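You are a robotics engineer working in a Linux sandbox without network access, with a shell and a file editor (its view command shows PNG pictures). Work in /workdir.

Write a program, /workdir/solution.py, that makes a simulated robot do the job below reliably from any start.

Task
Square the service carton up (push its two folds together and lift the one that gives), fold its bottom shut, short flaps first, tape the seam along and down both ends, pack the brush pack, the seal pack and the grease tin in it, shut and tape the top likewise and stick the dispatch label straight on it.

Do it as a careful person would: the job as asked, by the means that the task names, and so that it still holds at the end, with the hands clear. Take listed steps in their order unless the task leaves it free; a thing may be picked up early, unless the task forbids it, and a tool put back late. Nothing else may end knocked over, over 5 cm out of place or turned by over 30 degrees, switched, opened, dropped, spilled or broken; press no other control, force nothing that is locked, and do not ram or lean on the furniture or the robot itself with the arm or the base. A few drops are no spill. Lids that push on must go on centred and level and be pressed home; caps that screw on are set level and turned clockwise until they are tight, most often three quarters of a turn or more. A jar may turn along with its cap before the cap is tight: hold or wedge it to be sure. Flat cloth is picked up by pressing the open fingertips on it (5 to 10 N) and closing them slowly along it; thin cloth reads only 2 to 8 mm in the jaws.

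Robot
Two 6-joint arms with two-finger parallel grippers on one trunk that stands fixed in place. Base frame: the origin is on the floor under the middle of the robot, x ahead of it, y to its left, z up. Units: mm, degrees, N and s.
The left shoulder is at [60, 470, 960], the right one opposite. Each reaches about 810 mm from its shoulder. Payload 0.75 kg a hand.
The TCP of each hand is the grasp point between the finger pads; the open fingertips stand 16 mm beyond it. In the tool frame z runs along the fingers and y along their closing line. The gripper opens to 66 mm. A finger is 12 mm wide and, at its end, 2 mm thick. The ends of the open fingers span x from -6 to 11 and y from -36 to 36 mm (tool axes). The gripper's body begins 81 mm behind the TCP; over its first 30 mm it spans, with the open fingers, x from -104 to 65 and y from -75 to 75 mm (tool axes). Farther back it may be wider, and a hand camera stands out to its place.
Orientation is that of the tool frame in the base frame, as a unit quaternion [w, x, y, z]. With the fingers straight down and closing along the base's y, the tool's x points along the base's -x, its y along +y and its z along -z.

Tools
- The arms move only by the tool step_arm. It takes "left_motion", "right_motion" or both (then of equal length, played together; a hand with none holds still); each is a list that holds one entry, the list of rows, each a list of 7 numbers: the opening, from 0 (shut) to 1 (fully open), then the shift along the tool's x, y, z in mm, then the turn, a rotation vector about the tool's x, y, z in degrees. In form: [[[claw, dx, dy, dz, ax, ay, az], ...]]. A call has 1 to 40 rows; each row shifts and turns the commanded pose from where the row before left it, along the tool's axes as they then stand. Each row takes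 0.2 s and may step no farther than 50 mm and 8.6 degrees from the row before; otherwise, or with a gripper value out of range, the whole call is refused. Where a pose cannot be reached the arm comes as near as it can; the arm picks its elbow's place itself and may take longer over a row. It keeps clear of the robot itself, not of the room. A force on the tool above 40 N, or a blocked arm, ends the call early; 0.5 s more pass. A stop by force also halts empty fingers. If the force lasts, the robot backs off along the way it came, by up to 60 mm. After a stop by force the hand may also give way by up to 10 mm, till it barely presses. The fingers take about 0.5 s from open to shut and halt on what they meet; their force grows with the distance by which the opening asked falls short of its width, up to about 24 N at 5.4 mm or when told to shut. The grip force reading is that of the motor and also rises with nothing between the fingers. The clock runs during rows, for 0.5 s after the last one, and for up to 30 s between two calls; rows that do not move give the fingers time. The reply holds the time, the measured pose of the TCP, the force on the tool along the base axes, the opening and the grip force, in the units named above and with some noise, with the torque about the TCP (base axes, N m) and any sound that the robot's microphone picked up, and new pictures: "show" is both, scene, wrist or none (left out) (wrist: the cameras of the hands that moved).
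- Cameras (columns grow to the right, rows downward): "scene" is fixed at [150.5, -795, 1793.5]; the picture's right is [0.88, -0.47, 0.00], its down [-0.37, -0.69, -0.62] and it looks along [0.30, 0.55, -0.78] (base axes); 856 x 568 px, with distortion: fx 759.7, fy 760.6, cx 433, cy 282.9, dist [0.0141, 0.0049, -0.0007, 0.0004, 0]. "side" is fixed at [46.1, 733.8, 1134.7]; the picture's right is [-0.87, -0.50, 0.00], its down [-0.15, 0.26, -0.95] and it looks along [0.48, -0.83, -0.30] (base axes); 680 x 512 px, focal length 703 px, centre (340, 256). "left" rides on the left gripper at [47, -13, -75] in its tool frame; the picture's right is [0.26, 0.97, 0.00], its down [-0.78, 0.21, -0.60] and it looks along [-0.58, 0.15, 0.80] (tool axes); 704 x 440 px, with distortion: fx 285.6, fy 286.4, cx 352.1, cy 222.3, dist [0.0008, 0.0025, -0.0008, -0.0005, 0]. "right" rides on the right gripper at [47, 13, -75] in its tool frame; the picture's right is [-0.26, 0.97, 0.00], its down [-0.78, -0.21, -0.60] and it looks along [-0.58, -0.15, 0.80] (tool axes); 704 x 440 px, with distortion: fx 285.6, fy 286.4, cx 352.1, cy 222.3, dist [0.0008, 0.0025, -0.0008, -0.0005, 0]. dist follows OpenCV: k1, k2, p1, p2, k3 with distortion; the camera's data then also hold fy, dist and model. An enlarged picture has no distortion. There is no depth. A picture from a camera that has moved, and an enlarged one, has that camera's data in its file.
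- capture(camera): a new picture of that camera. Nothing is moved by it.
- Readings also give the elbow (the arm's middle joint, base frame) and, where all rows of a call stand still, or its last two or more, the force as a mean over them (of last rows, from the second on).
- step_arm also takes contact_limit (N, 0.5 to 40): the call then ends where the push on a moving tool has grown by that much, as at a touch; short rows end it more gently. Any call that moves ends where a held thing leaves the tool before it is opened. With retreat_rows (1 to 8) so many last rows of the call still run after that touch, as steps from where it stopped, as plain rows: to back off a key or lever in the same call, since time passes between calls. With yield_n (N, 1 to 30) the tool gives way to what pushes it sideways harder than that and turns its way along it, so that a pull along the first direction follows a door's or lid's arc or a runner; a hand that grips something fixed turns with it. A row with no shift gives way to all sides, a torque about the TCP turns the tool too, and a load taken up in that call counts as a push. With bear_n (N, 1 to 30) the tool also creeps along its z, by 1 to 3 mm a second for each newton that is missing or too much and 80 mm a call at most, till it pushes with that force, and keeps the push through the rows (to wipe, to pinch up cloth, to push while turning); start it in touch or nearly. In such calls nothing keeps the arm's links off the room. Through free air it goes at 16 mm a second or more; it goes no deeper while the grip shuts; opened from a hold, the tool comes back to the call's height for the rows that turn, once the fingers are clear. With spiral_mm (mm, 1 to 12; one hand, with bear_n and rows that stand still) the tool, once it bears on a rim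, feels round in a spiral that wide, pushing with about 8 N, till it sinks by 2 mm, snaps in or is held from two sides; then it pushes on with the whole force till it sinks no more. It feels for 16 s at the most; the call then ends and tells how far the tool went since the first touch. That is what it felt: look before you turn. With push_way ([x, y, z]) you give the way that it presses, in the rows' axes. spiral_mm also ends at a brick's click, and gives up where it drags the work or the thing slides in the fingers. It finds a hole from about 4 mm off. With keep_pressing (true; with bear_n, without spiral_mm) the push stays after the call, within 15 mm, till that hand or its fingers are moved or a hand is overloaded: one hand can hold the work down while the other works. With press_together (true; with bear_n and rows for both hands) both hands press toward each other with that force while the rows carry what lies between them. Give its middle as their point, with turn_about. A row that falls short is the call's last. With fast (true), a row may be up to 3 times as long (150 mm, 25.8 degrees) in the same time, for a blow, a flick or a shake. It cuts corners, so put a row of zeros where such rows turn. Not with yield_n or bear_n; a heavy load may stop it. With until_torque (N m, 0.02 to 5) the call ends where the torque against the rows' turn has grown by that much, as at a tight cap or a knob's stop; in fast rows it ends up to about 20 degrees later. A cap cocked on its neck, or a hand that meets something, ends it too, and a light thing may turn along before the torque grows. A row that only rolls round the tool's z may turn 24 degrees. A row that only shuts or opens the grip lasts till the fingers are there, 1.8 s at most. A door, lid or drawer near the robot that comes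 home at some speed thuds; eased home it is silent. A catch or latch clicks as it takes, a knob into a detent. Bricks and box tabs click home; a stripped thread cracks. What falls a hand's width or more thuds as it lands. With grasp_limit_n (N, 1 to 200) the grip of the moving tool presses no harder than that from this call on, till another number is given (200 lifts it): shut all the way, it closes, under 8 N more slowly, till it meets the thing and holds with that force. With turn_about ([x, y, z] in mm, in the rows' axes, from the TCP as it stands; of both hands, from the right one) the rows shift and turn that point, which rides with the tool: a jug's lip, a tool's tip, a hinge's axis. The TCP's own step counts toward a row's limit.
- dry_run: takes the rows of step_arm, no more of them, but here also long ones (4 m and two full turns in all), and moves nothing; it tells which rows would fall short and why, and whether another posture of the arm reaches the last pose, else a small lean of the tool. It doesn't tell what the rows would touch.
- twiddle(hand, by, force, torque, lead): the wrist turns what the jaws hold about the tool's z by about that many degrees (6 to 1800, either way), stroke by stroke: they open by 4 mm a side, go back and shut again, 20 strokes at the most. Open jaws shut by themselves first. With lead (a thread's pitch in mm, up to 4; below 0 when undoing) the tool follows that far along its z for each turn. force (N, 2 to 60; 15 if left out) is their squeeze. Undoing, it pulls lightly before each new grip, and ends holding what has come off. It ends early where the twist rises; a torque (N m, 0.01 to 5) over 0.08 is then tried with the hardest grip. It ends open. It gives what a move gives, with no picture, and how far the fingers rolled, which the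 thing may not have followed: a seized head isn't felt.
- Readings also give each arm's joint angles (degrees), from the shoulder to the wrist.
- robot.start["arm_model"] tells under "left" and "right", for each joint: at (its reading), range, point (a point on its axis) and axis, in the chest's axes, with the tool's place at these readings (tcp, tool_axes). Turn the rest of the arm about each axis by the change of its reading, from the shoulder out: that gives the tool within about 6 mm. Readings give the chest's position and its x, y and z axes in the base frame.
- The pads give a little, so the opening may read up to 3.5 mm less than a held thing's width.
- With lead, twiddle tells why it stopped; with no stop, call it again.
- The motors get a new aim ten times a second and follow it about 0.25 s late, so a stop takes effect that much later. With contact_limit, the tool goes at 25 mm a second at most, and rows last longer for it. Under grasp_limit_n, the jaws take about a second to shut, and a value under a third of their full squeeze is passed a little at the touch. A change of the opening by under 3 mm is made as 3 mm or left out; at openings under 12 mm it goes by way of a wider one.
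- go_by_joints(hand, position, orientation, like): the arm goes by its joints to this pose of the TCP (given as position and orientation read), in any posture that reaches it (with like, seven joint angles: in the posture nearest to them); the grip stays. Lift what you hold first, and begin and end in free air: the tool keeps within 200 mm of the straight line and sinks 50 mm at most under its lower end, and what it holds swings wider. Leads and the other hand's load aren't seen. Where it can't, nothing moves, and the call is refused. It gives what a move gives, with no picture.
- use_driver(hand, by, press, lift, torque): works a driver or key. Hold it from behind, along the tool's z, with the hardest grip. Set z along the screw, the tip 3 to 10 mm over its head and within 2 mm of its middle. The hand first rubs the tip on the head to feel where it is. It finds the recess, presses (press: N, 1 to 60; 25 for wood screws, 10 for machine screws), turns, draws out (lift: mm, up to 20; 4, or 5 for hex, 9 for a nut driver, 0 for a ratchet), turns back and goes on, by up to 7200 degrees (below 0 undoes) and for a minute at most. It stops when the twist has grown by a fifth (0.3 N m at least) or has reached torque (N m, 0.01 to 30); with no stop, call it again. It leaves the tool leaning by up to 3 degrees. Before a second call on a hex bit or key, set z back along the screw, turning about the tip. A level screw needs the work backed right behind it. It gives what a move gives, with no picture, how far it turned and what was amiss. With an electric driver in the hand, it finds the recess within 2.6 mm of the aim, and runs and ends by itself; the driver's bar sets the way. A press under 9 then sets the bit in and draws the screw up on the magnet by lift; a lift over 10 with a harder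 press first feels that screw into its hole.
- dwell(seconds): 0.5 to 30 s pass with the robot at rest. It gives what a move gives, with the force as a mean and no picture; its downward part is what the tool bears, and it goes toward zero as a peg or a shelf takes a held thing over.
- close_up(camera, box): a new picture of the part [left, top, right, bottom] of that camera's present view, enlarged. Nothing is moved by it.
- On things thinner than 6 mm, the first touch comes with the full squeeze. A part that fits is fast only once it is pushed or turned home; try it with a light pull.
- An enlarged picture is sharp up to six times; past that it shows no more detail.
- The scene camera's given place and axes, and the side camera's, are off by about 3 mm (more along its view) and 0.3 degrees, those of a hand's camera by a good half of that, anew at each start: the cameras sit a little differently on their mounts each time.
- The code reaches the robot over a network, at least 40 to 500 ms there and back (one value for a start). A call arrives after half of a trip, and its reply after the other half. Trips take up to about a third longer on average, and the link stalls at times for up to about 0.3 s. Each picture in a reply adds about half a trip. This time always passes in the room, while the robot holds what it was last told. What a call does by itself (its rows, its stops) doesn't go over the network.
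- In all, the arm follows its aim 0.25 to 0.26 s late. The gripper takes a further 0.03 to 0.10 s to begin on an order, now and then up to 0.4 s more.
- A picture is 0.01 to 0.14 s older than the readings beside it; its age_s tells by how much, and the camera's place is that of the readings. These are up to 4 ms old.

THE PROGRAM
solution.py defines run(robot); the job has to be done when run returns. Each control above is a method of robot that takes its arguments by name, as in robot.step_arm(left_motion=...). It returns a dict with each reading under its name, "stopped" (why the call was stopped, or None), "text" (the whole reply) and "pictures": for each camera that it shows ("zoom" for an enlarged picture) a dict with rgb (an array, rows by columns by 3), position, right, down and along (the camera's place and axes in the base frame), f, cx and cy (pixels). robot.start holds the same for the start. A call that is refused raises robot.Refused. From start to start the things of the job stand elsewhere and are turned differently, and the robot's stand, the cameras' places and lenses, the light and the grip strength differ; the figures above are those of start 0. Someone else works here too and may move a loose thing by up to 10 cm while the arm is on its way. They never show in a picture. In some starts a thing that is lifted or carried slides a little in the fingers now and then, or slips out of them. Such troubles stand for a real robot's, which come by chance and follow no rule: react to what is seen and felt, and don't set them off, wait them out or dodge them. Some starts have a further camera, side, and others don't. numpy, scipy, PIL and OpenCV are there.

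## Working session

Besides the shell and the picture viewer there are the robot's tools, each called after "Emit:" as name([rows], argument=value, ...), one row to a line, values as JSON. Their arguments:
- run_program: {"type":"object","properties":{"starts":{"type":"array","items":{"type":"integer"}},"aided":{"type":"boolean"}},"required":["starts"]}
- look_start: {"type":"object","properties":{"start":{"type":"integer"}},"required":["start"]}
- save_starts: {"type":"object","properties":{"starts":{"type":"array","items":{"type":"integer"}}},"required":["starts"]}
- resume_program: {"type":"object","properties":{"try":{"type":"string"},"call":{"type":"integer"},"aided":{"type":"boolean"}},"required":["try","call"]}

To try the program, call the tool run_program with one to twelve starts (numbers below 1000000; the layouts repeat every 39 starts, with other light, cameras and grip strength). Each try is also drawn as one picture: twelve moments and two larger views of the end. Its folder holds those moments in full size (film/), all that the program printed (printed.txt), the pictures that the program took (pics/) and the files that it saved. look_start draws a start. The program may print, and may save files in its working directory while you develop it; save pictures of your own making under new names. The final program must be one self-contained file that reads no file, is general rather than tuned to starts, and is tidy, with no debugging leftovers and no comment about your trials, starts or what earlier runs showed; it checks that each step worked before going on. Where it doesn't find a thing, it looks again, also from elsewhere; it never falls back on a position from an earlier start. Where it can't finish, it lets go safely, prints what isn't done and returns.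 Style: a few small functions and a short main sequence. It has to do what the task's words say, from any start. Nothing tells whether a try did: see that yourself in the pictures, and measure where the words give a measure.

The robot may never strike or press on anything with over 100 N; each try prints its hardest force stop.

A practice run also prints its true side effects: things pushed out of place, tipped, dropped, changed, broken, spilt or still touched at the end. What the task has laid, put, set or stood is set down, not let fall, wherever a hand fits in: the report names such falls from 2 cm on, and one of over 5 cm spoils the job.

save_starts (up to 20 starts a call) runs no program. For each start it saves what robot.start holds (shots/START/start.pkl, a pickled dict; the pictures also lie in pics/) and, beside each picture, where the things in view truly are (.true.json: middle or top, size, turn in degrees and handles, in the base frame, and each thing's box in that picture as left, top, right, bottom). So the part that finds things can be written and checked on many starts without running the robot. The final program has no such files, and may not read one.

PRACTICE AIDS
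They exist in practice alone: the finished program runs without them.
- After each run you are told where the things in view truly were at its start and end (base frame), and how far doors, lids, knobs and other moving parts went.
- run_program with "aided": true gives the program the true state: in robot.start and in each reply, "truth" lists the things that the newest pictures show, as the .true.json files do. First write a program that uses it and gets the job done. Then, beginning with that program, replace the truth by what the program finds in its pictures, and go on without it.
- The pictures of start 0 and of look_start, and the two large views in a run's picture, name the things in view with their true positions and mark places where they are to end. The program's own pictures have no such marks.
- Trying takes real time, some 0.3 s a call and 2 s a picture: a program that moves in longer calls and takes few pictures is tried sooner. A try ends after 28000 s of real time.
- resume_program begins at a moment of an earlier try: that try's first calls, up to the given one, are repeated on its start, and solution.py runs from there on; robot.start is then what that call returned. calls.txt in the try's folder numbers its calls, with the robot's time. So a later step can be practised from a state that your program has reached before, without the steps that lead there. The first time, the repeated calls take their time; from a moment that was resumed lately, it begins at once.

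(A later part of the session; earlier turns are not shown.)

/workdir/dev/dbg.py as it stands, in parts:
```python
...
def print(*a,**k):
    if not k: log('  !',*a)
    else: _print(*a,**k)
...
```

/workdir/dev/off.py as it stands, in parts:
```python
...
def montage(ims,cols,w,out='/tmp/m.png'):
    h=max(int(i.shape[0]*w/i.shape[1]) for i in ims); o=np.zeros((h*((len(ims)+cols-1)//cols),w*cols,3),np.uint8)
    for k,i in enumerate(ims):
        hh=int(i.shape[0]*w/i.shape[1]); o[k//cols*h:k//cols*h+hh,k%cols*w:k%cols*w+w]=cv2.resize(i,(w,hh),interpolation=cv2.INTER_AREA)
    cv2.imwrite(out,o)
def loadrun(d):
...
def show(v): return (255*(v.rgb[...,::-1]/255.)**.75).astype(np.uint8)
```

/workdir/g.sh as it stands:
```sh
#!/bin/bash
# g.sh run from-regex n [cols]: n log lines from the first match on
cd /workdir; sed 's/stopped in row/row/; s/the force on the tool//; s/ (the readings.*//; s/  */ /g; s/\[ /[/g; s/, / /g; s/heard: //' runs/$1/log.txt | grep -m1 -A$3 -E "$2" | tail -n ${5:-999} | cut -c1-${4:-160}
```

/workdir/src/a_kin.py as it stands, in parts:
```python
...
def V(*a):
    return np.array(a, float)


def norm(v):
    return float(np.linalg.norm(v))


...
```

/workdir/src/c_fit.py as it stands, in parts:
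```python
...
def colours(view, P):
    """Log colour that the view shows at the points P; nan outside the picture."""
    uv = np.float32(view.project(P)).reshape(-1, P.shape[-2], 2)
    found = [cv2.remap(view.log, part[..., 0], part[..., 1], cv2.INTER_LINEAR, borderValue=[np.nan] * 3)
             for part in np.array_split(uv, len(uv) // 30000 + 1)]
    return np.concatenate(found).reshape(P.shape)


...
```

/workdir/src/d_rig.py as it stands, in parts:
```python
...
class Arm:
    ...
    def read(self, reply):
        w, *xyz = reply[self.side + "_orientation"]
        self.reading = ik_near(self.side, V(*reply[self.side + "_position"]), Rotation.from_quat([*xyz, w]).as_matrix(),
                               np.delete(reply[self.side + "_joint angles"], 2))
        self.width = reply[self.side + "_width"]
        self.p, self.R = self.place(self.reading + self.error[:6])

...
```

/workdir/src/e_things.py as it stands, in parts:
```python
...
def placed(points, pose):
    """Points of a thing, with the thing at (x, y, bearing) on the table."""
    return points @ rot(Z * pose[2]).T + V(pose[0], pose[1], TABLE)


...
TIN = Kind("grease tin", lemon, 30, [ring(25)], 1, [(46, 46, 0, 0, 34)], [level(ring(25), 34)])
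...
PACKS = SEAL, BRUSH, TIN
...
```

```bash
cd /workdir && cat dev/off.py | cut -c1-200; sed -n '/^def top_view/,/^class/p' src/*.py | head -40; cat src/f_survey.py | sed -n 1,122p
```

```text
import pickle,sys,time,glob
for f in sorted(glob.glob('/workdir/src/[a-z]_*.py')): exec(open(f).read())
np.set_printoptions(precision=1,suppress=True,linewidth=200)
def draw(v,model,x,col=(0,255,0),im=None,s=1):
    if im is None: im=cv2.resize((255*(v.rgb[...,::-1]/255.)**.75).astype(np.uint8),None,fx=s,fy=s)
    E,F=model(x)
    for a,b in E:
        P=a+(b-a)*np.linspace(0,1,int(norm(b-a)/6)+2)[:,None]; P=P[~hidden(v.p,P,F)&((P-v.p)@v.R[:,2]>30)]
        for u in v.project(P)*s+(s-1)/2: cv2.circle(im,(int(round(u[0])),int(round(u[1]))),1,col,-1)
    return im
def montage(ims,cols,w,out='/tmp/m.png'):
    h=max(int(i.shape[0]*w/i.shape[1]) for i in ims); o=np.zeros((h*((len(ims)+cols-1)//cols),w*cols,3),np.uint8)
    for k,i in enumerate(ims):
        hh=int(i.shape[0]*w/i.shape[1]); o[k//cols*h:k//cols*h+hh,k%cols*w:k%cols*w+w]=cv2.resize(i,(w,hh),interpolation=cv2.INTER_AREA)
    cv2.imwrite(out,o)
def loadrun(d):
    L,seen,err=pickle.load(open(d+'/views.pkl','rb')); out=[]
    for k in L:
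        p,R=k['given']; K=k['K']
        v=View(k['name'],dict(rgb=cv2.imdecode(k['jpg'],1)[...,::-1],f=K[0,0],fy=K[1,1],cx=K[0,2],cy=K[1,2],dist=k['dist'],position=p,right=R[:,0],down=R[:,1],along=R[:,2]),k['q']).correct(err)
        v.tag,v.n,v.truth,v.seen=k['tag'],k['n'],k['truth'],k['seen']; out.append(v)
    if 'left wood' not in err:
        for n in list(err): err[n+' wood']=wood_tone([v for v in out if v.name==n])
        [v.correct(err) for v in out]
    return out,seen,err
def show(v): return (255*(v.rgb[...,::-1]/255.)**.75).astype(np.uint8)
def top_view(views, z, likeness, centre, half):
    """How like the wanted colour each point of a level square is (4 mm a pixel), and the points."""
    steps = np.arange(-half, half, 4.)
    P = V(*centre[:2], z) + steps[:, None, None] * X + steps[:, None] * Y
    seen = []
    for v in views:
        c = colours(v, P) - v.wood
        usable = (c.max(2) > -.95) & ((P - v.p) @ v.R[:, 2] > 30)
        seen.append(np.where(usable, likeness(c[..., 0] - c[..., 1], c[..., 1] - c[..., 2], c.max(2)), np.nan))
    count = np.isfinite(seen).sum(0)
    return np.float32(np.nansum(seen, 0) / (count + .3)), P


def ramp(value, low, high):
    return np.clip((value - low) / (high - low), 0, 1)


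def oblong(length, width, x=0, y=0):
    return V(x, y, 0) + sheet(V(-length, -width, 0) / 2, length * X, width * Y)


def ring(radius, x=0, y=0):
    return V(x, y, 0) + radius * np.array([az(a) for a in np.linspace(0, 360, int(radius * .6), False)])


def level(polygon, z):
    return np.stack([polygon, np.roll(polygon, -1, 0)], 1) + z * Z


def solid(polygon, low, high):
    sides = [sheet(a, b - a, (high - low) * Z) for a, b in level(polygon, low)]
    return np.array(sides + [polygon + high * Z])


def placed(points, pose):
    """Points of a thing, with the thing at (x, y, bearing) on the table."""
    return points @ rot(Z * pose[2]).T + V(pose[0], pose[1], TABLE)


class Kind:
LOOKS = {   # camera place, point of the table that it looks at, roll
    "left": [((330, 330, 1110), (480, 260), 0), ((370, 200, 1100), (440, 100), 70), ((260, 120, 1040), (720, -100), 80),
             ((350, 60, 1090), (560, -120), 0), ((300, 20, 1120), (380, -80), -60), ((400, 130, 1060), (680, -60), -80),
             ((250, 230, 1090), (640, 20), -30), ((330, 200, 1030), (560, 60), 20)],
    "right": [((330, -560, 1110), (500, -560), 0), ((400, -420, 1100), (460, -400), -70),
              ((260, -330, 1040), (720, -150), -80), ((380, -150, 1090), (560, -50), 0), ((300, -80, 1120), (380, -50), 60),
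              ((400, -260, 1060), (680, -100), 80), ((250, -400, 1090), (640, -200), 30), ((330, -220, 1030), (560, -120), -20)]}


def look_around(rig, shift):
    """Pictures of the whole table from both hands, which also serve to calibrate the arms."""
    rig.park(rig.left, rig.right)
    views = [rig.overview()]
    for side, arm in rig.arms.items():
        for place, target, roll in LOOKS[side]:
            rig.swing(arm, arm.solve(*eye(V(*place) - shift * X, V(*target, TABLE), roll + shift / 2)))
            views.append(rig.view(arm))
        rig.park(arm)
    errors = calibrate(views)
    for name in list(errors):
        errors[name + " wood"] = wood_tone([v.correct(errors) for v in views if v.name == name])
    rig.set_errors(errors)
    return [v.correct(rig.errors) for v in views]


def view_from_above(rig, arm, point, side=0):
    """A picture of a place from a hand that stays raised beside it; side turns the stand about the place."""
    out, height = unit((SHOULDER[arm.side] - point) * V(1, 1, 0)), max(1120, point[2] + 260)
    stands = (eye(V(*(point + back * rot(Z * side * k) @ out)[:2], height), point, roll)
              for k in (1, .7, .4, 0) for back in (*range(130, 500, 20), 60, 1) for roll in (0, 40, -40, 80, -80))
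    arm.opening = 66
    rig.swing(arm, next((arm.solve(*pose) for pose in stands if arm.reaches(*pose, False, 8)), arm.q))
    return rig.view(arm)


def views_of(rig, arms, point, size, sides=(0,)):
    """Pictures of a place from these hands and from the fixed camera, which the right arm makes way for."""
    for arm in arms:
        rig.rise(arm)
    views = [view_from_above(rig, rig.right, point, side) for side in sides if rig.right in arms]
    rig.park(rig.right)
    views += [rig.overview(point, size)]
    return views + [view_from_above(rig, rig.left, point, side) for side in sides if rig.left in arms]


def hand_points(p, R, width=0):
    """Points on the outside of a hand: fingers, rail, the two cameras and the motor."""
    w = width / 2
    parts = [((-6, 10), (w + 2,), (-16,)), ((-10, 13), (w + 9,), (0,)), ((-14, 16), (w + 16,), (15,)),
             ((-24, 25), (w + 30,), (50,)), ((-28, 25), (0, 40, 75), (65, 95)), ((-104, -65), (22,), (90, 130)),
             ((65,), (30,), (65, 90)), ((-25, 25), (25,), (150, 200))]
    points = [(x, s * y, -b) for part in parts for x, y, b in itertools.product(*part) for s in (1, -1)]
    return p + np.array(points) @ R.T


def distance(points, pose, blocks):
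    """Least distance from the points to the blocks (length, width, x, y, height) of a thing at that pose."""
    own, b = (points - V(*pose[:2], TABLE)) @ rot(Z * pose[2]), np.array(blocks, float)
    out = np.dstack([np.abs(own[:, None, :2] - b[:, 2:4]) - b[:, :2] / 2, own[:, None, 2] - b[:, 4]])
    return (np.linalg.norm(np.maximum(out, 0), axis=2) + np.minimum(out.max(2), 0)).min()


def patch(pose, length, width, z=5):
    """Points that cover an oblong on the table."""
    grid = itertools.product(np.linspace(-.5, .5, int(length / 25) + 2), np.linspace(-.5, .5, int(width / 25) + 2))
    return placed(np.array([(length * i, width * j, z) for i, j in grid]), pose)


class Bench:
    """Where the things lie on the table. The carton is first among them, then a lying tube, then an upright box."""

    REGIONS = {GUN: ((250, -900), (750, -330)), LEAFLET: ((570, -450), (900, 0)), FLAT: ((220, -550), (750, 0))}

    def __init__(self, views):
        (self.edge, self.end), self.at = table_corner(views), {}
        self.tube = self.box = None
        for kind in (GUN, LEAFLET, FLAT, LABEL, *PACKS):
            self.at[kind] = kind.find(views, *self.REGIONS.get(kind, ((200, -300), (750, 500))))
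            if self.at[kind] is None:
                raise Failed(f"the {kind.name} is not to be seen")
        self.gun_home, self.gun_in_use = self.at[GUN], False

    def locate(self, rig, kind, *arms):
        """Look at a thing again, since it may have been moved; if it does not show, look from other sides too."""
        point, views = V(*self.at[kind][:2], TABLE + kind.height), []
        for side, span in ((0, 125), (50, 200), (-50, 350)):
            views += views_of(rig, arms, point, 2 * span + 250, (side,))
            pose = kind.find(views, point[:2] - span, point[:2] + span)
            if pose is not None:
                self.at[kind] = pose
                return pose
        raise Failed(f"the {kind.name} is not to be seen")

    def confirm(self, rig, kind, arm):
        """With the hand just before a thing, make sure that it has not been moved while the arm was on its way."""
        was, pose, opening = self.at[kind][:2], (arm.p, arm.R, arm.q[4] < 0), arm.opening
        now = kind.find([rig.view(arm), rig.overview(V(*was, TABLE), 550)], was - 125, was + 125)
        if now is not None and norm(now[:2] - was) > 15:
            if norm(self.locate(rig, kind, arm)[:2] - was) > 9:
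                raise Failed(f"the {kind.name} has been moved")
            arm.opening = opening
            rig.hover(arm, *pose)

    def gap(self, points, kinds=(GUN, LEAFLET, LABEL)):
        """Least distance from the points to these things and to the robot's own slab."""
        return min([distance(points, (0, 0, 0), [(360, 1300, 0, 0, 93)])]
                   + [distance(points, self.at[k], k.blocks) for k in kinds if k in self.at])

    def in_the_way(self, points, margin):
        return {k for k in PACKS if k in self.at and distance(points, self.at[k], k.blocks) < margin}


def survey(rig):
    """Find everything; if something does not show, look again from other places."""
    for shift in (0, 30):
        try:
            return Bench(look_around(rig, shift))
        except Failed as trouble:
            print(f"{trouble}; looking again")
    return Bench(look_around(rig, 60))
```

```bash
cd /workdir && cat > /tmp/a.py <<'E'
exec(open('/workdir/dev/off.py').read())
V6,seen,err=loadrun('runs/096_start6')
print([(v.n,v.name) for v in V6 if 679<v.n<705])
vs=[v for v in V6 if 679<v.n<705 and v.name!='scene'][:4]
V9,seen9,err=loadrun('runs/096_start19')
print([(v.n,v.name) for v in V9][-40:])
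montage([show(v) for v in vs],2,600)
E
python3 /tmp/a.py; ./g.sh 096_start19 "=== brush done" 60 170 | sed 's/ c\[.*//' | head -50
```

```text
[(683, 'right'), (686, 'right'), (688, 'scene'), (695, 'right'), (698, 'scene'), (702, 'left')]
[(362, 'right'), (364, 'scene'), (368, 'left'), (370, 'scene'), (373, 'left'), (378, 'left'), (379, 'scene'), (395, 'right'), (399, 'scene'), (404, 'right'), (405, 'scene'), (420, 'right'), (423, 'right'), (425, 'scene'), (426, 'scene'), (429, 'left'), (435, 'left'), (436, 'scene'), (454, 'right'), (458, 'scene'), (463, 'right'), (464, 'scene'), (476, 'right'), (478, 'scene'), (482, 'left'), (489, 'right'), (493, 'scene'), (496, 'right'), (499, 'scene'), (503, 'right'), (507, 'scene'), (514, 'right'), (517, 'scene'), (521, 'left'), (528, 'right'), (532, 'scene'), (535, 'right'), (538, 'scene'), (542, 'right'), (546, 'scene')]
=== brush done call=425 t=1400
 > Box.shows seal pack False 0 
 > Bench.locate seal pack [323.4 97.2 -5.9] true [322. 97. 176.] 
#430 take:1025 L[271 179 1046] e[1 -1 -3] F[1 -1 -4] w65.9
#432 take:1025 L[322 98 1051] e[1 1 1] F[-6 7 -3] w65.9
#433 take:1025 L[321 95 838] e[-1 -2 1] F[1 -1 3] w65.9 s[322 97 753]y176t0
 > Kind.find seal pack [322.5 96.9 -4.6] true [322. 97. 176.] 
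#437 take:1027 L[324 98 789] e[2 1 0] F[1 -2 3] w65.9 s[322 97 753]y176t0 
#438 take:1028 L[322 96 767] e[0 -1 0] F[1 -2 3] w65.9 s[322 97 753]y176t0 
 > Rig.grip l 51.1 8.5 
#440 take:1033 L[321 97 813] e[-1 -1 -4] F[0 0 -5] w51.1 s[322 96 800]y175t0 
#441 set_down:1039 L[321 96 876] e[0 0 1] F[0 -2 -6] w51.1 s[322 96 863]y175t0 
#444 set_down:1040 L[295 -8 879] e[1 0 4] F[-1 2 2] w51.1 s[293 -11 866]y91t1 
#445 set_down:1041 L[294 -9 797] e[0 0 -1] F[1 -2 2] w51.1 s[291 -12 784]y91t1
#446 set_down:1042 L[294 -7 768] e[0 1 0] F[0 -2 2] w51.1 s[291 -11 755]y91t1 
#448 set_down:1044 L[289 0 1040] e[-2 -1 -10] F[0 0 -3] w65.9
#450 put_in:1668 L[129 724 1038] e[0 0 -21] F[2 6 3] w65.9
 > Bench.locate seal pack [293.1 -10.4 -88.8] true [291. -11. 91.] (14s)
#460 take:1025 R[278 -40 1034] e[4 1 -16] F[-7 -16 -7] w65.9
#461 take:1025 R[292 5 833] e[-1 1 0] F[-6 -14 1] w65.9 s[293 -12 753]y91t0
 > Kind.find seal pack None true [342. -57. 92.] 
#465 take:1027 R[293 -8 780] e[0 -4 -7] F[8 19 -4] w65.9 s[342 -57 753]y92t0
#466 take:1028 R[295 -12 767] e[2 0 1] F[7 18 -4] w65.9 s[342 -57 753]y92t0 
 > Rig.grip r 0.0 15.3 
 ! the seal pack is not in the hand; trying again
#469 back_off:1765 R[294 -5 792] e[-3 2 4] F[-3 -8 -1] w15.1 
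#470 let_go:1774 R[277 -43 1051] e[-1 -1 1] F[4 15 5] w15.1
 > search [344. -216. 170. 91. -2. -26. -1. -27.] share 0.93 true [343. -216. 170.]
 > Box.shows seal pack False 26 
#485 put_in:1668 L[126 721 1044] e[-4 -2 -15] F[2 7 3] w65.9
 ! the seal pack is not to be seen; trying again
 > search [344. -215. 170. 91. -1. -26. -1. -28.] share 0.93 true [343. -216. 170.]
 > Box.shows seal pack False 1 
#522 put_in:1668 L[309 -118 1047] e[0 1 -3] F[-1 4 -4] w65.9
#524 put_in:1668 L[132 724 1043] e[3 1 -16] F[2 6 1] w65.9
EXC Failed('the seal pack is not to be seen') [('stages' 1953) ('f' 1962) ('attempt' 1791) ('pack' 1683) ('put_in' 1669) ('g' 1908) ('locate' 783)]
```

View /tmp/m.png

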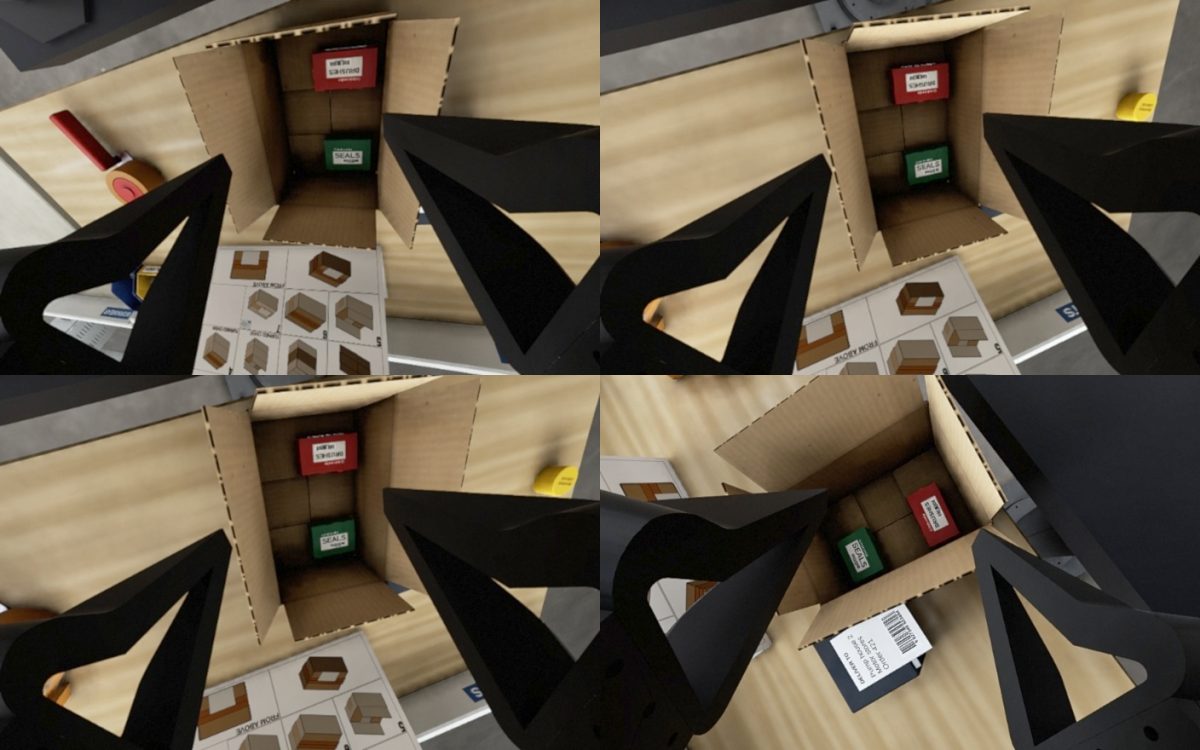

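```bash
cd /workdir && sed -n '/^class Kind/,$p' src/e_things.py; sed -n '/^def colours/,/^$/p' src/*.py; cat > /tmp/a.py <<'E'
exec(open('/workdir/dev/off.py').read())
for run in ('096_start6','096_start0','096_start17','096_start33','096_start2','096_start19'):
  V6,seen,err=loadrun('runs/'+run)
  o=''
  for kind in PACKS:
    vs=[v for v in V6 if v.name!='scene' and kind.name in v.truth and 'back wall' in v.seen and norm((V(*v.seen['carton']['centre'])+v.seen['back wall']['centre'])[:2]/2-v.truth[kind.name]['centre'][:2])<90 and v.truth[kind.name]['centre'][2]<775 and v.n>350][:3]
    for v in vs[:2]:
      t=v.truth[kind.name]; P=placed(np.array([(x,y,kind.height+3) for x in (-30,30) for y in(-18,0,18)])*(V(.5,.5,1) if kind is TIN else 1),V(*t['centre'][:2],t['yaw']))
      c=np.nanmedian(colours(v,P)-v.wood,0); o+=f' {kind.name[0]}({c[0]-c[1]:.2f} {c[1]-c[2]:.2f} {c.max():.2f})'
  print(run,o)
E
python3 /tmp/a.py
```

```text
class Kind:
    """How a thing looks from above: patches of its colour at a height, its edges, and the room that it takes."""

    def __init__(self, name, likeness, height, patches, period, blocks, edges=None):
        self.name, self.likeness, self.height, self.patches = name, likeness, height, patches
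        self.period, self.blocks = period, blocks
        self.faces = np.concatenate([solid(oblong(*b[:4]), 0, b[4]) for b in blocks]) if edges is None else np.zeros((0, 4, 3))
        self.edges = outlined(self.faces)[0] if edges is None else np.concatenate(edges)

    def model(self, pose):
        return placed(self.edges, pose), placed(self.faces, pose)

    def find(self, views, low, high):
        """The thing's (x, y, bearing) if it shows with its middle between two corners, else None."""
        low, high = V(*low), V(*high)
        like, P = top_view(views, TABLE + self.height, self.likeness, (low + high) / 2, max(high - low) / 2 + 240)
        allowed = ((P[..., :2] > low) & (P[..., :2] < high)).all(2)
        r, best = int(np.abs(np.concatenate(self.patches)).max() * 1.42 / 4) + 6, (0,)
        for angle in np.arange(-self.period / 2, self.period / 2, 4):
            inside = np.zeros((2 * r + 1, 2 * r + 1), np.float32)
            for patch in self.patches:
                cv2.fillPoly(inside, [np.int32(placed(patch, (0, 0, angle))[:, 1::-1] * 4 + 16 * r)], 1, shift=4)
            around = cv2.dilate(inside, np.ones((9, 9))) - inside
            score = cv2.filter2D(like, -1, inside / inside.sum() - around / around.sum(), borderType=cv2.BORDER_CONSTANT) * allowed
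            best = max(best, (score.max(), *P.reshape(-1, 3)[score.argmax(), :2], angle))
        if best[0] < .25:
            return None
        pose = fit_edges(views, self.model, best[1:], (4, 4, 3), reach=16)[0]
        return V(*pose[:2], wrap(pose[2], self.period))


def red(warm, yellow, bright):
    return ramp(warm, .3, .6)


def green(warm, yellow, bright):
    return ramp(-warm, .25, .5)


def lemon(warm, yellow, bright):
    return ramp(yellow, .25, .5) * ramp(-warm, -.2, -.1)


def brown(warm, yellow, bright):
    return ramp(warm + .3 * yellow, .04, .1) * ramp(-warm, -.3, -.2) * ramp(-yellow, -.35, -.25)


def white(warm, yellow, bright):
    return ramp(-yellow, .12, .25) * ramp(bright, .2, .45) * ramp(-warm, -.1, 0)


def pale(warm, yellow, bright):
    return ramp(-yellow, .12, .22) * ramp(bright, -.5, -.3) * ramp(-warm, -.1, 0)


BRUSH = Kind("brush pack", red, 27, [oblong(80, 45)], 180, [(80, 45, 0, 0, 30)])
SEAL = Kind("seal pack", green, 24, [oblong(70, 52)], 180, [(70, 52, 0, 0, 26)])
TIN = Kind("grease tin", lemon, 30, [ring(25)], 1, [(46, 46, 0, 0, 34)], [level(ring(25), 34)])
LABEL = Kind("dispatch label", white, 75, [oblong(114, 76)], 180, [(118, 120, 26, 0, 75), (114, 76, 0, 0, 75)],
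             [level(oblong(114, 76), 75)])
STUCK = Kind("label", white, 108, [oblong(114, 76)], 180, [], [level(oblong(114, 76), 108)])
GUN = Kind("tape gun", red, 48, [oblong(130, 24, -88, -17.5), ring(37, 35.5, 7.5)], 360,
           [(130, 24, -88, -17.5, 46), (104, 104, 35.5, 7.5, 58), (80, 60, 114, -33, 56)],
           [level(ring(55, 35.5, 7.5), 53), level(ring(38, 35.5, 7.5), 53), level(oblong(130, 22, -88, -17.5), 42)])
FLAT = Kind("flat carton", brown, 9, [oblong(370, 250)], 180, [(370, 252, 0, 0, 12)],
            [level(oblong(370, 250), 9), level(oblong(370, 98), 9)[::2]])
LEAFLET = Kind("leaflet", pale, 2, [oblong(90, 420)], 90, [(160, 420, 35, 0, 20), (130, 420, 50, 0, 265)],
               [level(oblong(90, 420), 2)[3:]])
PACKS = SEAL, BRUSH, TIN


def wood_tone(views):
    """Colour of the bare table top in these views, all of one camera."""
    P = V(320, -700, TABLE) + np.arange(0, 380, 6)[:, None, None] * X + np.arange(0, 1030, 6)[:, None] * Y
    c = np.concatenate([colours(v, P).reshape(-1, 3) for v in views])
    c = c[c[:, 0] - c[:, 2] > .25]
    return np.median(c[c[:, 1] > np.median(c[:, 1])], 0)


def table_corner(views):
    """x of the table's near edge and y of its left end."""
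    like, P = top_view(views, TABLE, lambda warm, yellow, bright: ramp(warm + yellow, -.3, -.15), (560, 120), 400)
    edge = np.argmax(np.median(like[:, :110], 1) > .5)
    return P[edge, 0, 0], P[0, np.flatnonzero(np.median(like[edge:edge + 90], 0) > .5)[-1], 1]


def colours(view, P):
    """Log colour that the view shows at the points P; nan outside the picture."""
    uv = np.float32(view.project(P)).reshape(-1, P.shape[-2], 2)
    found = [cv2.remap(view.log, part[..., 0], part[..., 1], cv2.INTER_LINEAR, borderValue=[np.nan] * 3)
             for part in np.array_split(uv, len(uv) // 30000 + 1)]
    return np.concatenate(found).reshape(P.shape)

096_start6  s(-0.78 0.05 -1.34) s(-0.84 0.14 -1.15) b(1.06 -0.22 -0.66) b(1.12 -0.19 -0.67)
096_start0  s(-0.71 0.13 -1.13) s(-0.75 0.18 -1.39) b(1.02 -0.26 -0.59) b(1.19 -0.31 -0.61) g(0.06 0.53 -0.12) g(0.08 0.55 -0.16)
096_start17  s(-0.92 0.18 -1.09) s(-0.79 0.10 -1.03) b(1.03 -0.25 -0.72) b(1.04 -0.20 -0.64) g(0.07 0.47 -0.17) g(0.11 0.63 -0.35)
096_start33  s(-0.70 0.02 -1.13) s(-0.91 0.15 -1.08) b(0.95 -0.18 -0.54) b(1.11 -0.24 -0.62) g(0.06 0.29 -0.08) g(0.13 0.45 -0.14)
096_start2  s(-0.81 0.16 -1.15) s(-0.87 0.14 -1.08) b(0.99 -0.27 -0.67) b(1.16 -0.24 -0.61) g(0.08 0.37 -0.21) g(0.09 0.55 -0.14)
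096_start19  b(1.00 -0.29 -0.60) b(1.12 -0.21 -0.66)
```

```bash
cd /workdir && grep -n "locate(\|confirm(" src/*.py | cut -c1-150; grep -h "Kind.find" runs/096*/log.txt | awk '{print $3,$4,($5=="None"?"None":"ok")}' | sort | uniq -c; grep -h "Box.shows" runs/096*/log.txt | awk '{print $3,$5,$6}' | sort | awk '{a[$1" "$2]=a[$1" "$2]" "$3} END{for(k in a)print k,a[k]}'; cat src/n_label.py
```

```text
src/f_survey.py:83:    def locate(self, rig, kind, *arms):
src/f_survey.py:94:    def confirm(self, rig, kind, arm):
src/f_survey.py:99:            if norm(self.locate(rig, kind, arm)[:2] - was) > 9:
src/i_packs.py:36:    bench.confirm(rig, kind, arm)
src/i_packs.py:82:    bench.locate(rig, kind, arm)
src/j_square.py:96:        start = bench.locate(rig, FLAT, rig.left, rig.right)
src/j_square.py:115:    bench.confirm(rig, FLAT, right)
src/k_tape.py:12:    right, pose = rig.right, bench.locate(rig, GUN, rig.right)
src/k_tape.py:16:    bench.confirm(rig, GUN, right)
src/m_fill.py:54:    room, how = packing_grasp(rig, bench, kind, bench.locate(rig, kind, right))
src/n_label.py:27:    left, box, at = rig.left, bench.box, bench.locate(rig, LABEL, rig.left)
src/n_label.py:31:    bench.confirm(rig, LABEL, left)
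     15 brush pack ok
      4 dispatch label ok
     13 flat carton ok
     15 grease tin ok
      3 label [ ok
      1 seal pack None
     20 seal pack ok
      1 tape gun None
     12 tape gun ok
grease True  1004 1201 1759 1853
brush False  0 0 0 0 0 0
grease False  0 0 1 4
brush True  2264 2281 2289 2366 2379 2403
seal True  1145 513 642 648
seal False  0 0 0 0 0 0 1 1 1 171 208 210 26
# ---------------------------------------------------------------- the label

LAYING = (12, 55, 15), (4, 30, 22), (0, 10, 33)       # back, up and pitch of the hand as it lays the label on


def label_pose(edge, heading, pitch, skew):
    """The left hand with the middle of the label's near edge between its fingertips."""
    M = rot(az(heading + 90) * pitch)
    return tip(edge + 10 * az(heading), tool(M @ az(heading + skew), y=-M @ Z))


def over_box(box, back, up, pitch, skew):
    return label_pose(box.at(64 + back, 28, 2 + up), box.heading - 180, pitch, skew)


def take_label(rig, bench):
    """Pinch the end that overhangs the feeder and peel the label off; tells how skew the hand is to it."""
    def pose(back, up, skew):
        return label_pose(V(*at[:2], TABLE + 75 + up) - (57 + back) * az(at[2]), at[2], 15, skew)

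    def room(skew):
        poses = [pose(40, 0, skew), pose(0, 0, skew), pose(30, 130, skew)] + [over_box(box, *goal, skew) for goal in LAYING]
        hands = [hand_points(*p, 33) for p in poses]
        return min(*(ease(left.solve(*p, True)) for p in poses), bench.gap(np.concatenate(hands), ()),
                   distance(np.concatenate(hands[:2]), *box.room()[0]) + 30)

    left, box, at = rig.left, bench.box, bench.locate(rig, LABEL, rig.left)
    skew = max((-25, -10, -40, 5, -50), key=lambda skew: min(room(skew), 20))
    left.opening = 33
    rig.hover(left, *pose(40, 30, skew), True)
    bench.confirm(rig, LABEL, left)
    rig.go(50, left=[pose(35, 0, skew), pose(15, 0, skew)])
    rig.go(25, left=pose(0, 0, skew))
    rig.grip(left, 0, 8)
    rig.go(35, left=[pose(10, 25, skew), pose(30, 140, skew)])
    return skew


def thumb(box, u, z, force=0):
    """The right hand on the label, leaning away from the left one."""
    return *tip(box.at(u, 28, 2 + z), tool(aim(box.heading - 45, 22), x=-box.u)), -force * Z


def lay_label(rig, box, skew):
    """Lay the label on the left flap. Its glue holds on to the finger under it, so the right hand pins it meanwhile."""
    rig.hover(rig.left, *over_box(box, 12, 100, 15, skew), True, TABLE + 210)
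    rig.go(40, left=[over_box(box, *goal, skew) for goal in LAYING])
    rig.right.opening = 0
    rig.hover(rig.right, *thumb(box, 15, 30)[:2])
    rig.go(30, right=[thumb(box, 15, 0), thumb(box, 15, 0, 12)])
    rig.grip(rig.left, 8)
    rig.go(20, left=[over_box(box, back, 12, 33, skew) for back in (5, 40)])
    rig.park(rig.left)
    for u, before in ((38, 15), (56, 38), (-12, 56), (-40, -12)):
        rig.go(40, right=[thumb(box, before, 0), thumb(box, before, 25), thumb(box, u, 25), thumb(box, u, 0), thumb(box, u, 0, 10)])
    rig.go(80, right=[thumb(box, -40, 0), thumb(box, -40, 60)])


def stick_label(rig, bench):
    rig.park(rig.right)
    lay_label(rig, bench.box, take_label(rig, bench))
    box = look_at_box(rig, bench, rig.left, rig.right)
    pose = STUCK.find(box.views, box.pose[:2] - 90, box.pose[:2] + 90)
    if pose is None:
        raise Failed("the label is not on the carton")
    if abs(wrap(pose[2] - box.heading, 180)) > 10:
        print("The label is on the carton, but not straight.")
```

```bash
cd /workdir && grep -E "^  !|===" runs/096_start2/log.txt | cut -c1-150; ./g.sh 096_start2 "=== tape2 done" 44 200 | sed 's/ c\[.*//' 
```

```text
=== survey done call=58 t=131
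  ! the grease tin is not in the hand; trying again
  ! a move was stopped: stopped in row 4 (left hand): the held thing left the tool; the commanded pose is now the measured one; trying again
  ! a move was stopped: stopped in row 5 (left hand): the force on the tool passed its limit at 40 N (the readings are from after the stop); the comma
=== square done call=243 t=619
=== stand done call=265 t=697
=== shorts done call=298 t=859
=== longs done call=344 t=1038
=== tape done call=427 t=1234
=== flip done call=465 t=1362
=== spread done call=487 t=1442
=== brush done call=545 t=1585
  ! a move was stopped: stopped in row 7 (right hand): the held thing left the tool; the commanded pose is now the measured one; trying again
  ! the seal pack has got out of reach; trying again
  ! a move was stopped: stopped in row 4 (left hand): the held thing left the tool; the commanded pose is now the measured one; trying again
  ! a move was stopped: stopped in row 4 (left hand): the held thing left the tool; the commanded pose is now the measured one; trying again
=== seal done call=749 t=2107
=== tin done call=806 t=2253
=== shorts2 done call=835 t=2402
=== longs2 done call=884 t=2590
=== tape2 done call=1082 t=3067
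  ! a move was stopped: out of reach; trying again
  ! a move was stopped: out of reach; trying again
=== tape2 done call=1082 t=3067
 > Bench.locate dispatch label [506.4 -1.6 -16.2] true [502. 1. -106.] 
#1091 take_label:1718 L[423 37 854] e[4 -1 7] F[-4 4 4] w32.8 lab[502 1 815]y-106t0
#1092 take_label:1718 L[418 38 847] e[-1 0 0] F[2 -2 3] w32.8 lab[502 1 815]y-106t0 
 > Kind.find dispatch label [507.5 -2.1 -16.4] true [502. 1. -106.] 
#1096 take_label:1720 L[445 31 818] e[2 -1 1] F[-6 5 5] w32.8 lab[502 1 815]y-106t0 
#1097 take_label:1721 L[457 28 817] e[0 1 0] F[-6 4 4] w32.8 lab[502 1 815]y-106t0 
 > Rig.grip l 4.5 8.6 
#1099 take_label:1723 L[425 36 949] e[-3 0 -8] F[6 -6 -4] w0.0 lab[463 11 923]y-107t31
#1100 lay_label:1734 L[266 -77 955] e[2 0 5] F[-2 8 1] w0.0 lab[308 -98 929]y-101t30
#1101 lay_label:1734 L[264 -78 948] e[-1 -1 -2] F[0 -1 2] w0.0 lab[305 -98 920]y-100t32 
#1102 lay_label:1735 L[280 -79 865] e[2 0 3] F[-3 6 5] w0.2 lab[325 -100 855]y-100t0
#1104 lay_label:1737 R[323 -107 1042] e[1 -2 -8] F[-7 -7 -4] w0.0 lab[326 -101 855]y-100t0
#1105 lay_label:1737 R[322 -104 894] e[0 1 1] F[1 1 3] w0.0 lab[326 -101 855]y-100t0
#1106 lay_label:1738 R[322 -105 861] e[0 0 -1] F[-1 -3 19] w0.0 lab[326 -101 855]y-100t0 
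#1108 lay_label:1740 L[259 -71 865] e[21 1 1] F[9 -10 -2] w8.0 lab[323 -100 847]y-100t0 STOP (row 10: the arm would meet the robot's body; short by 4.0 mm and 0.0 degrees) 
 ! a move was stopped: out of reach; trying again
#1110 back_off:1765 R[323 -115 864] e[-1 -9 -19] F[-1 0 -5] w15.0
#1111 let_go:1774 R[324 -116 1049] e[1 -1 -1] F[0 1 -5] w15.0
#1113 back_off:1765 L[242 -61 874] e[-7 1 -7] F[2 -6 -6] w23.0
#1114 let_go:1774 L[241 -59 1053] e[-1 2 3] F[-1 -1 -4] w23.0
 > search [328. -140. 173. 90. 85. 86. 68. 74.] share 0.78 true [324. -139.5 173. ]
 > Bench.locate dispatch label [311.6 -76.6 -7.4] true [317. -111. -97.] (11s)
#1137 take_label:1718 L[261 -105 1052] e[0 0 -5] F[6 -9 0] w33.0 lab[317 -111 846]y-97t0
#1140 take_label:1718 L[221 -53 899] e[3 -2 52] F[-2 6 6] w33.0 lab[317 -111 846]y-97t0 STOP (row 13: the arm would meet the robot's body; short by 15.0 mm and 0.0 degrees)
 ! a move was stopped: out of reach; trying again
#1144 back_off:1765 L[216 -43 899] e[1 0 -10] F[1 -7 -5] w48.0 
#1145 let_go:1774 L[214 -43 1050] e[-2 0 1] F[0 0 -6] w48.0
 > search [328. -140. 173. 89. 87. 87. 67. 73.] share 0.81 true [324. -139.5 173. ]
 > Bench.locate dispatch label [321.9 -82.1 -2.8] true [317. -111. -97.] 
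#1162 take_label:1718 L[219 -114 1048] e[-5 -2 0] F[4 -10 0] w33.0 lab[317 -111 846]y-97t0
#1165 take_label:1718 L[231 -65 898] e[4 -1 51] F[-1 6 4] w33.0 lab[317 -111 846]y-97t0 STOP (row 13: the arm would meet the robot's body; short by 13.0 mm and 0.0 degrees)
EXC Failed('a move was stopped: out of reach') [('stages' 1953) ('f' 1962) ('attempt' 1791) ('stick_label' 1749) ('take_label' 1718) ('hover' 531) ('trace' 490) ('go' 479)]
```

```bash
cd /workdir && grep -B4 -E "STOP.*(held thing|limit at 40)" runs/096_start2/log.txt | sed 's/ c\[.*//; s/stopped in //; s/; the comm.*//; s/  */ /g; s/\[ /[/g' | cut -c1-170; grep -B7 -m1 "is not in the hand" runs/096_start2/log.txt | sed 's/ c\[.*//; s/  */ /g' | cut -c1-150
```

```text
 > Kind.find grease tin [390.3 -110.1 -0.3] true [385. -107. -171.] 
#97 take:1027 L[375 -99 795] e[-1 -1 2] F[-6 11 3] w65.9 g[385 -107 757]y-171t0 
#98 take:1028 L[385 -106 774] e[0 -1 0] F[-7 14 3] w65.9 g[385 -107 757]y-171t0 
 > Rig.grip l 49.3 8.7 
#100 take:1033 L[382 -102 813] e[-2 4 -11] F[-2 6 0] w34.6 g[384 -102 757]y-169t0 STOP row 4 (left hand): the held thing left the tool
--
#149 push_folds:1215 R[302 -555 754] e[0 0 12] F[0 0 3] w0.0 STOP row 7 (right hand): the force on the tool changed by as much as was asked; the 
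#150 push_folds:1216 L[350 -144 756] e[1 -1 1] F[5 -10 -2] w0.0 R[297 -552 759] e[-4 4 -3] F[5 -3 -6] w0.0 
#151 push_folds:1217 L[347 -157 756] e[0 0 1] F[-6 14 6] w0.0 R[303 -552 762] e[1 -1 0] F[-1 1 -6] w0.0 
#152 push_folds:1218 R[305 -543 763] e[-2 -27 1] F[-1 2 0] w0.0 STOP row 6 (right hand): the force on the tool changed by as much as was asked; the 
#153 push_folds:1221 L[347 -158 757] e[0 0 2] F[-2 4 1] w0.0 R[301 -542 763] e[-2 1 1] F[-2 0 -1] w0.0 STOP row 5 (left hand): the force on the tool passed its limit at 4
--
#583 take:1027 R[272 82 788] e[0 0 1] F[-4 -10 4] w65.9 s[266 91 753]y90t0 
#584 take:1028 R[273 90 767] e[1 0 0] F[-4 -10 3] w65.9 s[266 91 753]y90t0 
 > Rig.grip r 50.9 8.7 
#586 take:1033 R[270 86 804] e[-2 -5 -13] F[0 1 -6] w50.9 s[265 83 790]y89t2 
#587 put_in:1673 R[271 86 902] e[1 0 -148] F[-1 -1 -1] w27.0 STOP row 7 (right hand): the held thing left the tool
--
 > Kind.find seal pack [266.1 101.4 56.2] true [263. 104. 57.] 
#643 take:1027 L[269 106 788] e[-3 -2 0] F[-1 0 3] w65.9 s[263 104 753]y57t0 
#644 take:1028 L[267 103 767] e[-1 0 0] F[0 3 2] w65.9 s[263 104 753]y57t0 
 > Rig.grip l 51.0 7.7 
#646 take:1033 L[271 103 817] e[3 1 0] F[-1 1 0] w23.5 s[263 104 753]y55t0 STOP row 4 (left hand): the held thing left the tool
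--
#673 take:1027 L[269 107 789] e[-3 -1 0] F[0 2 4] w65.4 s[263 104 753]y55t0 
#674 take:1028 L[267 105 766] e[-1 1 -1] F[-2 5 2] w65.4 s[263 104 753]y55t0 
 > Rig.grip l 51.0 8.3 
#676 take:1033 L[269 104 814] e[1 0 -3] F[0 0 -6] w51.0 s[265 105 801]y55t0 
#677 set_down:1039 L[270 105 877] e[1 1 3] F[-1 2 0] w27.4 s[270 105 753]y44t0 STOP row 4 (left hand): the held thing left the tool
 > squaring_plan [ 348.1 -354.3 82.5] -> [ 348.1 -354.3 82.5] (-25, 40, 15, -1, 22, False) 
 > Bench.locate grease tin [ 305.9 -100. -0.5] true [ 302. -99. -169.] 
#76 take:1025 L[298 -95 842] e[ 4 1 -1] F[ 1 -3 2] w65.9 g[302 -99 757]y-169t0 
 > Kind.find grease tin [ 306.2 -101.5 -0.2] true [ 302. -99. -169.] 
#80 take:1027 L[298 -98 798] e[ 0 -1 1] F[-5 14 2] w65.9 g[ 385 -107 757]y-171t0 
#81 take:1028 L[ 304 -100 775] e[ 0 -1 0] F[-6 14 3] w65.9 g[ 385 -107 757]y-171t0 
 > Rig.grip l 0.0 0.1 
 ! the grease tin is not in the hand; trying again
```

```bash
cd /workdir && for s in 5 8; do sed -n '/has not opened up/,$p' runs/096_start$s/log.txt | grep -E "push_folds|slide|locate flat|^  !|squaring_plan|find flat" | sed 's/stopped in //; s/; the comm.*c\[/ c[/; s/  */ /g; s/\[ /[/g; s/ B[-.0-9]*,.*//; s/the force on the tool//; s/push_folds/pf/; s/(the readings.*)//' | cut -c1-165 | head -26; echo; done
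```

```text
 ! the carton has not opened up; trying again
 > Bench.locate flat carton [369.6 -105.6 -61.1] true [373.4 -103.6 -61. ] (19s)
 > squaring_plan [369.6 -105.6 -61.1] -> [409.6 -85.6 -61.1] (28, 40, 0, -1, 33, False) 
#171 slide:1180 L[135 724 1056] e[2 1 -4] F[2 6 4] w65.9 c[337, -38, 742] y-61 t0 W.
#173 slide:1183 R[379 -116 1043] e[3 -3 -8] F[-8 -10 -6] w65.9 c[337, -38, 742] y-61 t0 W32
#174 slide:1183 R[374 -112 804] e[-3 2 1] F[2 1 4] w65.9 c[332, -28, 742] y-61 t0 W16
#175 slide:1184 R[376 -112 777] e[0 1 0] F[1 2 3] w65.9 c[332, -28, 742] y-61 t0 W5
#176 slide:1184 R[377 -113 769] e[1 0 20] F[-3 -4 1] w65.9 STOP row 5 (right hand):  changed by as much as was asked; the c[332, -28, 743] y-61 t1 W2
#177 slide:1185 R[377 -114 769] e[0 0 0] F[1 0 17] w65.9 c[331, -28, 743] y-61 t1 W2
#178 slide:1186 R[409 -95 769] e[-7 -1 0] F[-15 -12 26] w65.9 c[364, -9, 743] y-61 t1 W2
#179 slide:1188 R[415 -95 801] e[-1 -2 -8] F[1 1 -4] w65.9 c[367, -8, 742] y-61 t0 W5
 > Bench.locate flat carton [410.3 -70.9 -59.2] true [403.4 -73.6 -61. ] (22s)
 > squaring_plan [410.3 -70.9 -59.2] -> [410.3 -70.9 -59.2] (28, 40, 0, -1, 33, False) 
#194 pf:1211 L[334 124 797] e[5 0 3] F[-4 5 5] w0.0 
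#195 pf:1211 L[327 123 792] e[-2 -1 -1] F[0 -1 3] w0.0 
#196 pf:1212 R[525 -241 1041] e[2 -2 -9] F[-16 -4 -5] w0.0 c[367, -8, 742] y-61 t0 W5
#197 pf:1212 R[543 -233 796] e[0 1 1] F[3 0 2] w0.0 c[367, -8, 742] y-61 t0 W5
 > Kind.find flat carton [411.8 -66.7 -57.9] true [403.4 -73.6 -61. ] 
#201 pf:1214 L[332 123 770] e[3 -2 3] F[-4 4 6] w0.0 W5
#202 pf:1214 L[333 122 756] e[4 -2 16] F[0 1 1] w0.0 STOP row 6 (left hand):  changed by as much as was asked; the c 
#203 pf:1215 R[546 -234 780] e[4 0 11] F[-12 -4 3] w0.0 
#204 pf:1215 R[547 -234 756] e[4 0 16] F[-8 -2 0] w0.0 STOP row 8 (right hand):  changed by as much as was asked; the 
#205 pf:1216 L[331 123 756] e[2 -1 1] F[8 -6 -4] w0.0 R[540 -234 757] e[-2 0 -8] F[14 4 -5] w0.0 
#206 pf:1217 L[335 117 759] e[-1 4 4] F[3 -2 -1] w0.0 R[540 -231 765] e[0 -1 0] F[-11 -3 2] w0.0 STOP row 3 (left hand):  passed its limit at 43 N (the readings 
 ! a move was stopped: row 3 (left hand):  passed its limit at 43 N ; the commanded pose is now the measured one; trying again
 > Bench.locate flat carton [410.2 -70.3 -59. ] true [403.4 -73.6 -61. ] (15s)

 ! the carton has not opened up; trying again
 > Bench.locate flat carton [389.2 -245.2 77. ] true [399.1 -251.1 -103. ] (18s)
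 > squaring_plan [389.2 -245.2 77. ] -> [369.2 -245.2 98. ] (0, 33, 0, -1, 33, False) 
 ! the seal pack has been moved; trying again
#211 slide:1183 R[394 -256 1042] e[5 -1 -8] F[-7 -5 -3] w66.0 c[416, -178, 742] y-103 t0 W38
#212 slide:1183 R[386 -255 802] e[-3 1 -1] F[2 1 3] w66.0 c[417, -174, 742] y-104 t0 W14
#213 slide:1184 R[387 -257 777] e[-2 -2 0] F[-5 -2 3] w66.0 c[417, -174, 742] y-104 t0 W5
#214 slide:1184 R[390 -257 770] e[1 -2 21] F[0 1 6] w65.6 STOP row 4 (right hand):  changed by as much as was asked; the c[418, -174, 742] y-104 t0 W2
#215 slide:1185 R[389 -258 770] e[1 -2 0] F[9 2 18] w65.6 c[418, -174, 743] y-104 t0 W2
#216 slide:1186 R[373 -257 771] e[1 -2 0] F[10 5 13] w65.6 c[410, -175, 742] y-102 t0 W2
#217 slide:1188 R[370 -256 807] e[-3 -2 -3] F[-1 0 -6] w66.0 c[410, -175, 742] y-102 t0 W5
 > Bench.locate flat carton [394.6 -248. 77. ] true [394.4 -248.4 -102. ] (16s)
 > squaring_plan [394.6 -248. 77. ] -> [374.6 -288. 98. ] (0, 33, 0, -1, 33, False) (9s)
#230 slide:1180 L[133 725 1042] e[2 1 -16] F[2 7 2] w66.0 c[410, -175, 742] y-102 t0 W.
#231 slide:1183 R[397 -262 1045] e[3 -4 -5] F[-7 -5 -5] w66.0 c[410, -175, 742] y-102 t0 W5
#232 slide:1183 R[393 -253 804] e[-2 5 1] F[1 1 3] w66.0 c[410, -175, 742] y-102 t0 W5
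#233 slide:1183 R[395 -261 802] e[1 -3 -1] F[4 3 1] w66.0 c[410, -175, 742] y-102 t0 W5
#234 slide:1184 R[393 -258 777] e[-1 0 0] F[1 0 3] w66.0 c[410, -175, 742] y-102 t0 W5
#235 slide:1184 R[393 -257 770] e[-1 1 21] F[0 0 1] w66.0 STOP row 4 (right hand):  changed by as much as was asked; the c[412, -175, 742] y-103 t0 W2
#236 slide:1185 R[393 -258 770] e[-2 1 0] F[-5 1 17] w66.0 
#237 slide:1186 R[375 -297 770] e[-3 1 0] F[8 8 11] w65.6 c[363, -211, 742] y-82 t0 W2
#238 slide:1188 R[377 -300 808] e[-1 -2 -3] F[0 -1 -5] w66.0 c[362, -214, 742] y-82 t0 W4
 > Bench.locate flat carton [372.8 -287.6 -82.7] true [372.4 -288.3 -82. ] (18s)
 > squaring_plan [372.8 -287.6 -82.7] -> [372.8 -287.6 -82.7] (0, 33, 0, -1, 33, False) 
#250 pf:1211 L[328 -152 1048] e[-1 2 -2] F[-10 16 -6] w0.0 c[362, -214, 742] y-82 t0 W4
#252 pf:1211 L[346 -86 805] e[-3 -4 10] F[1 -1 4] w0.0 
```

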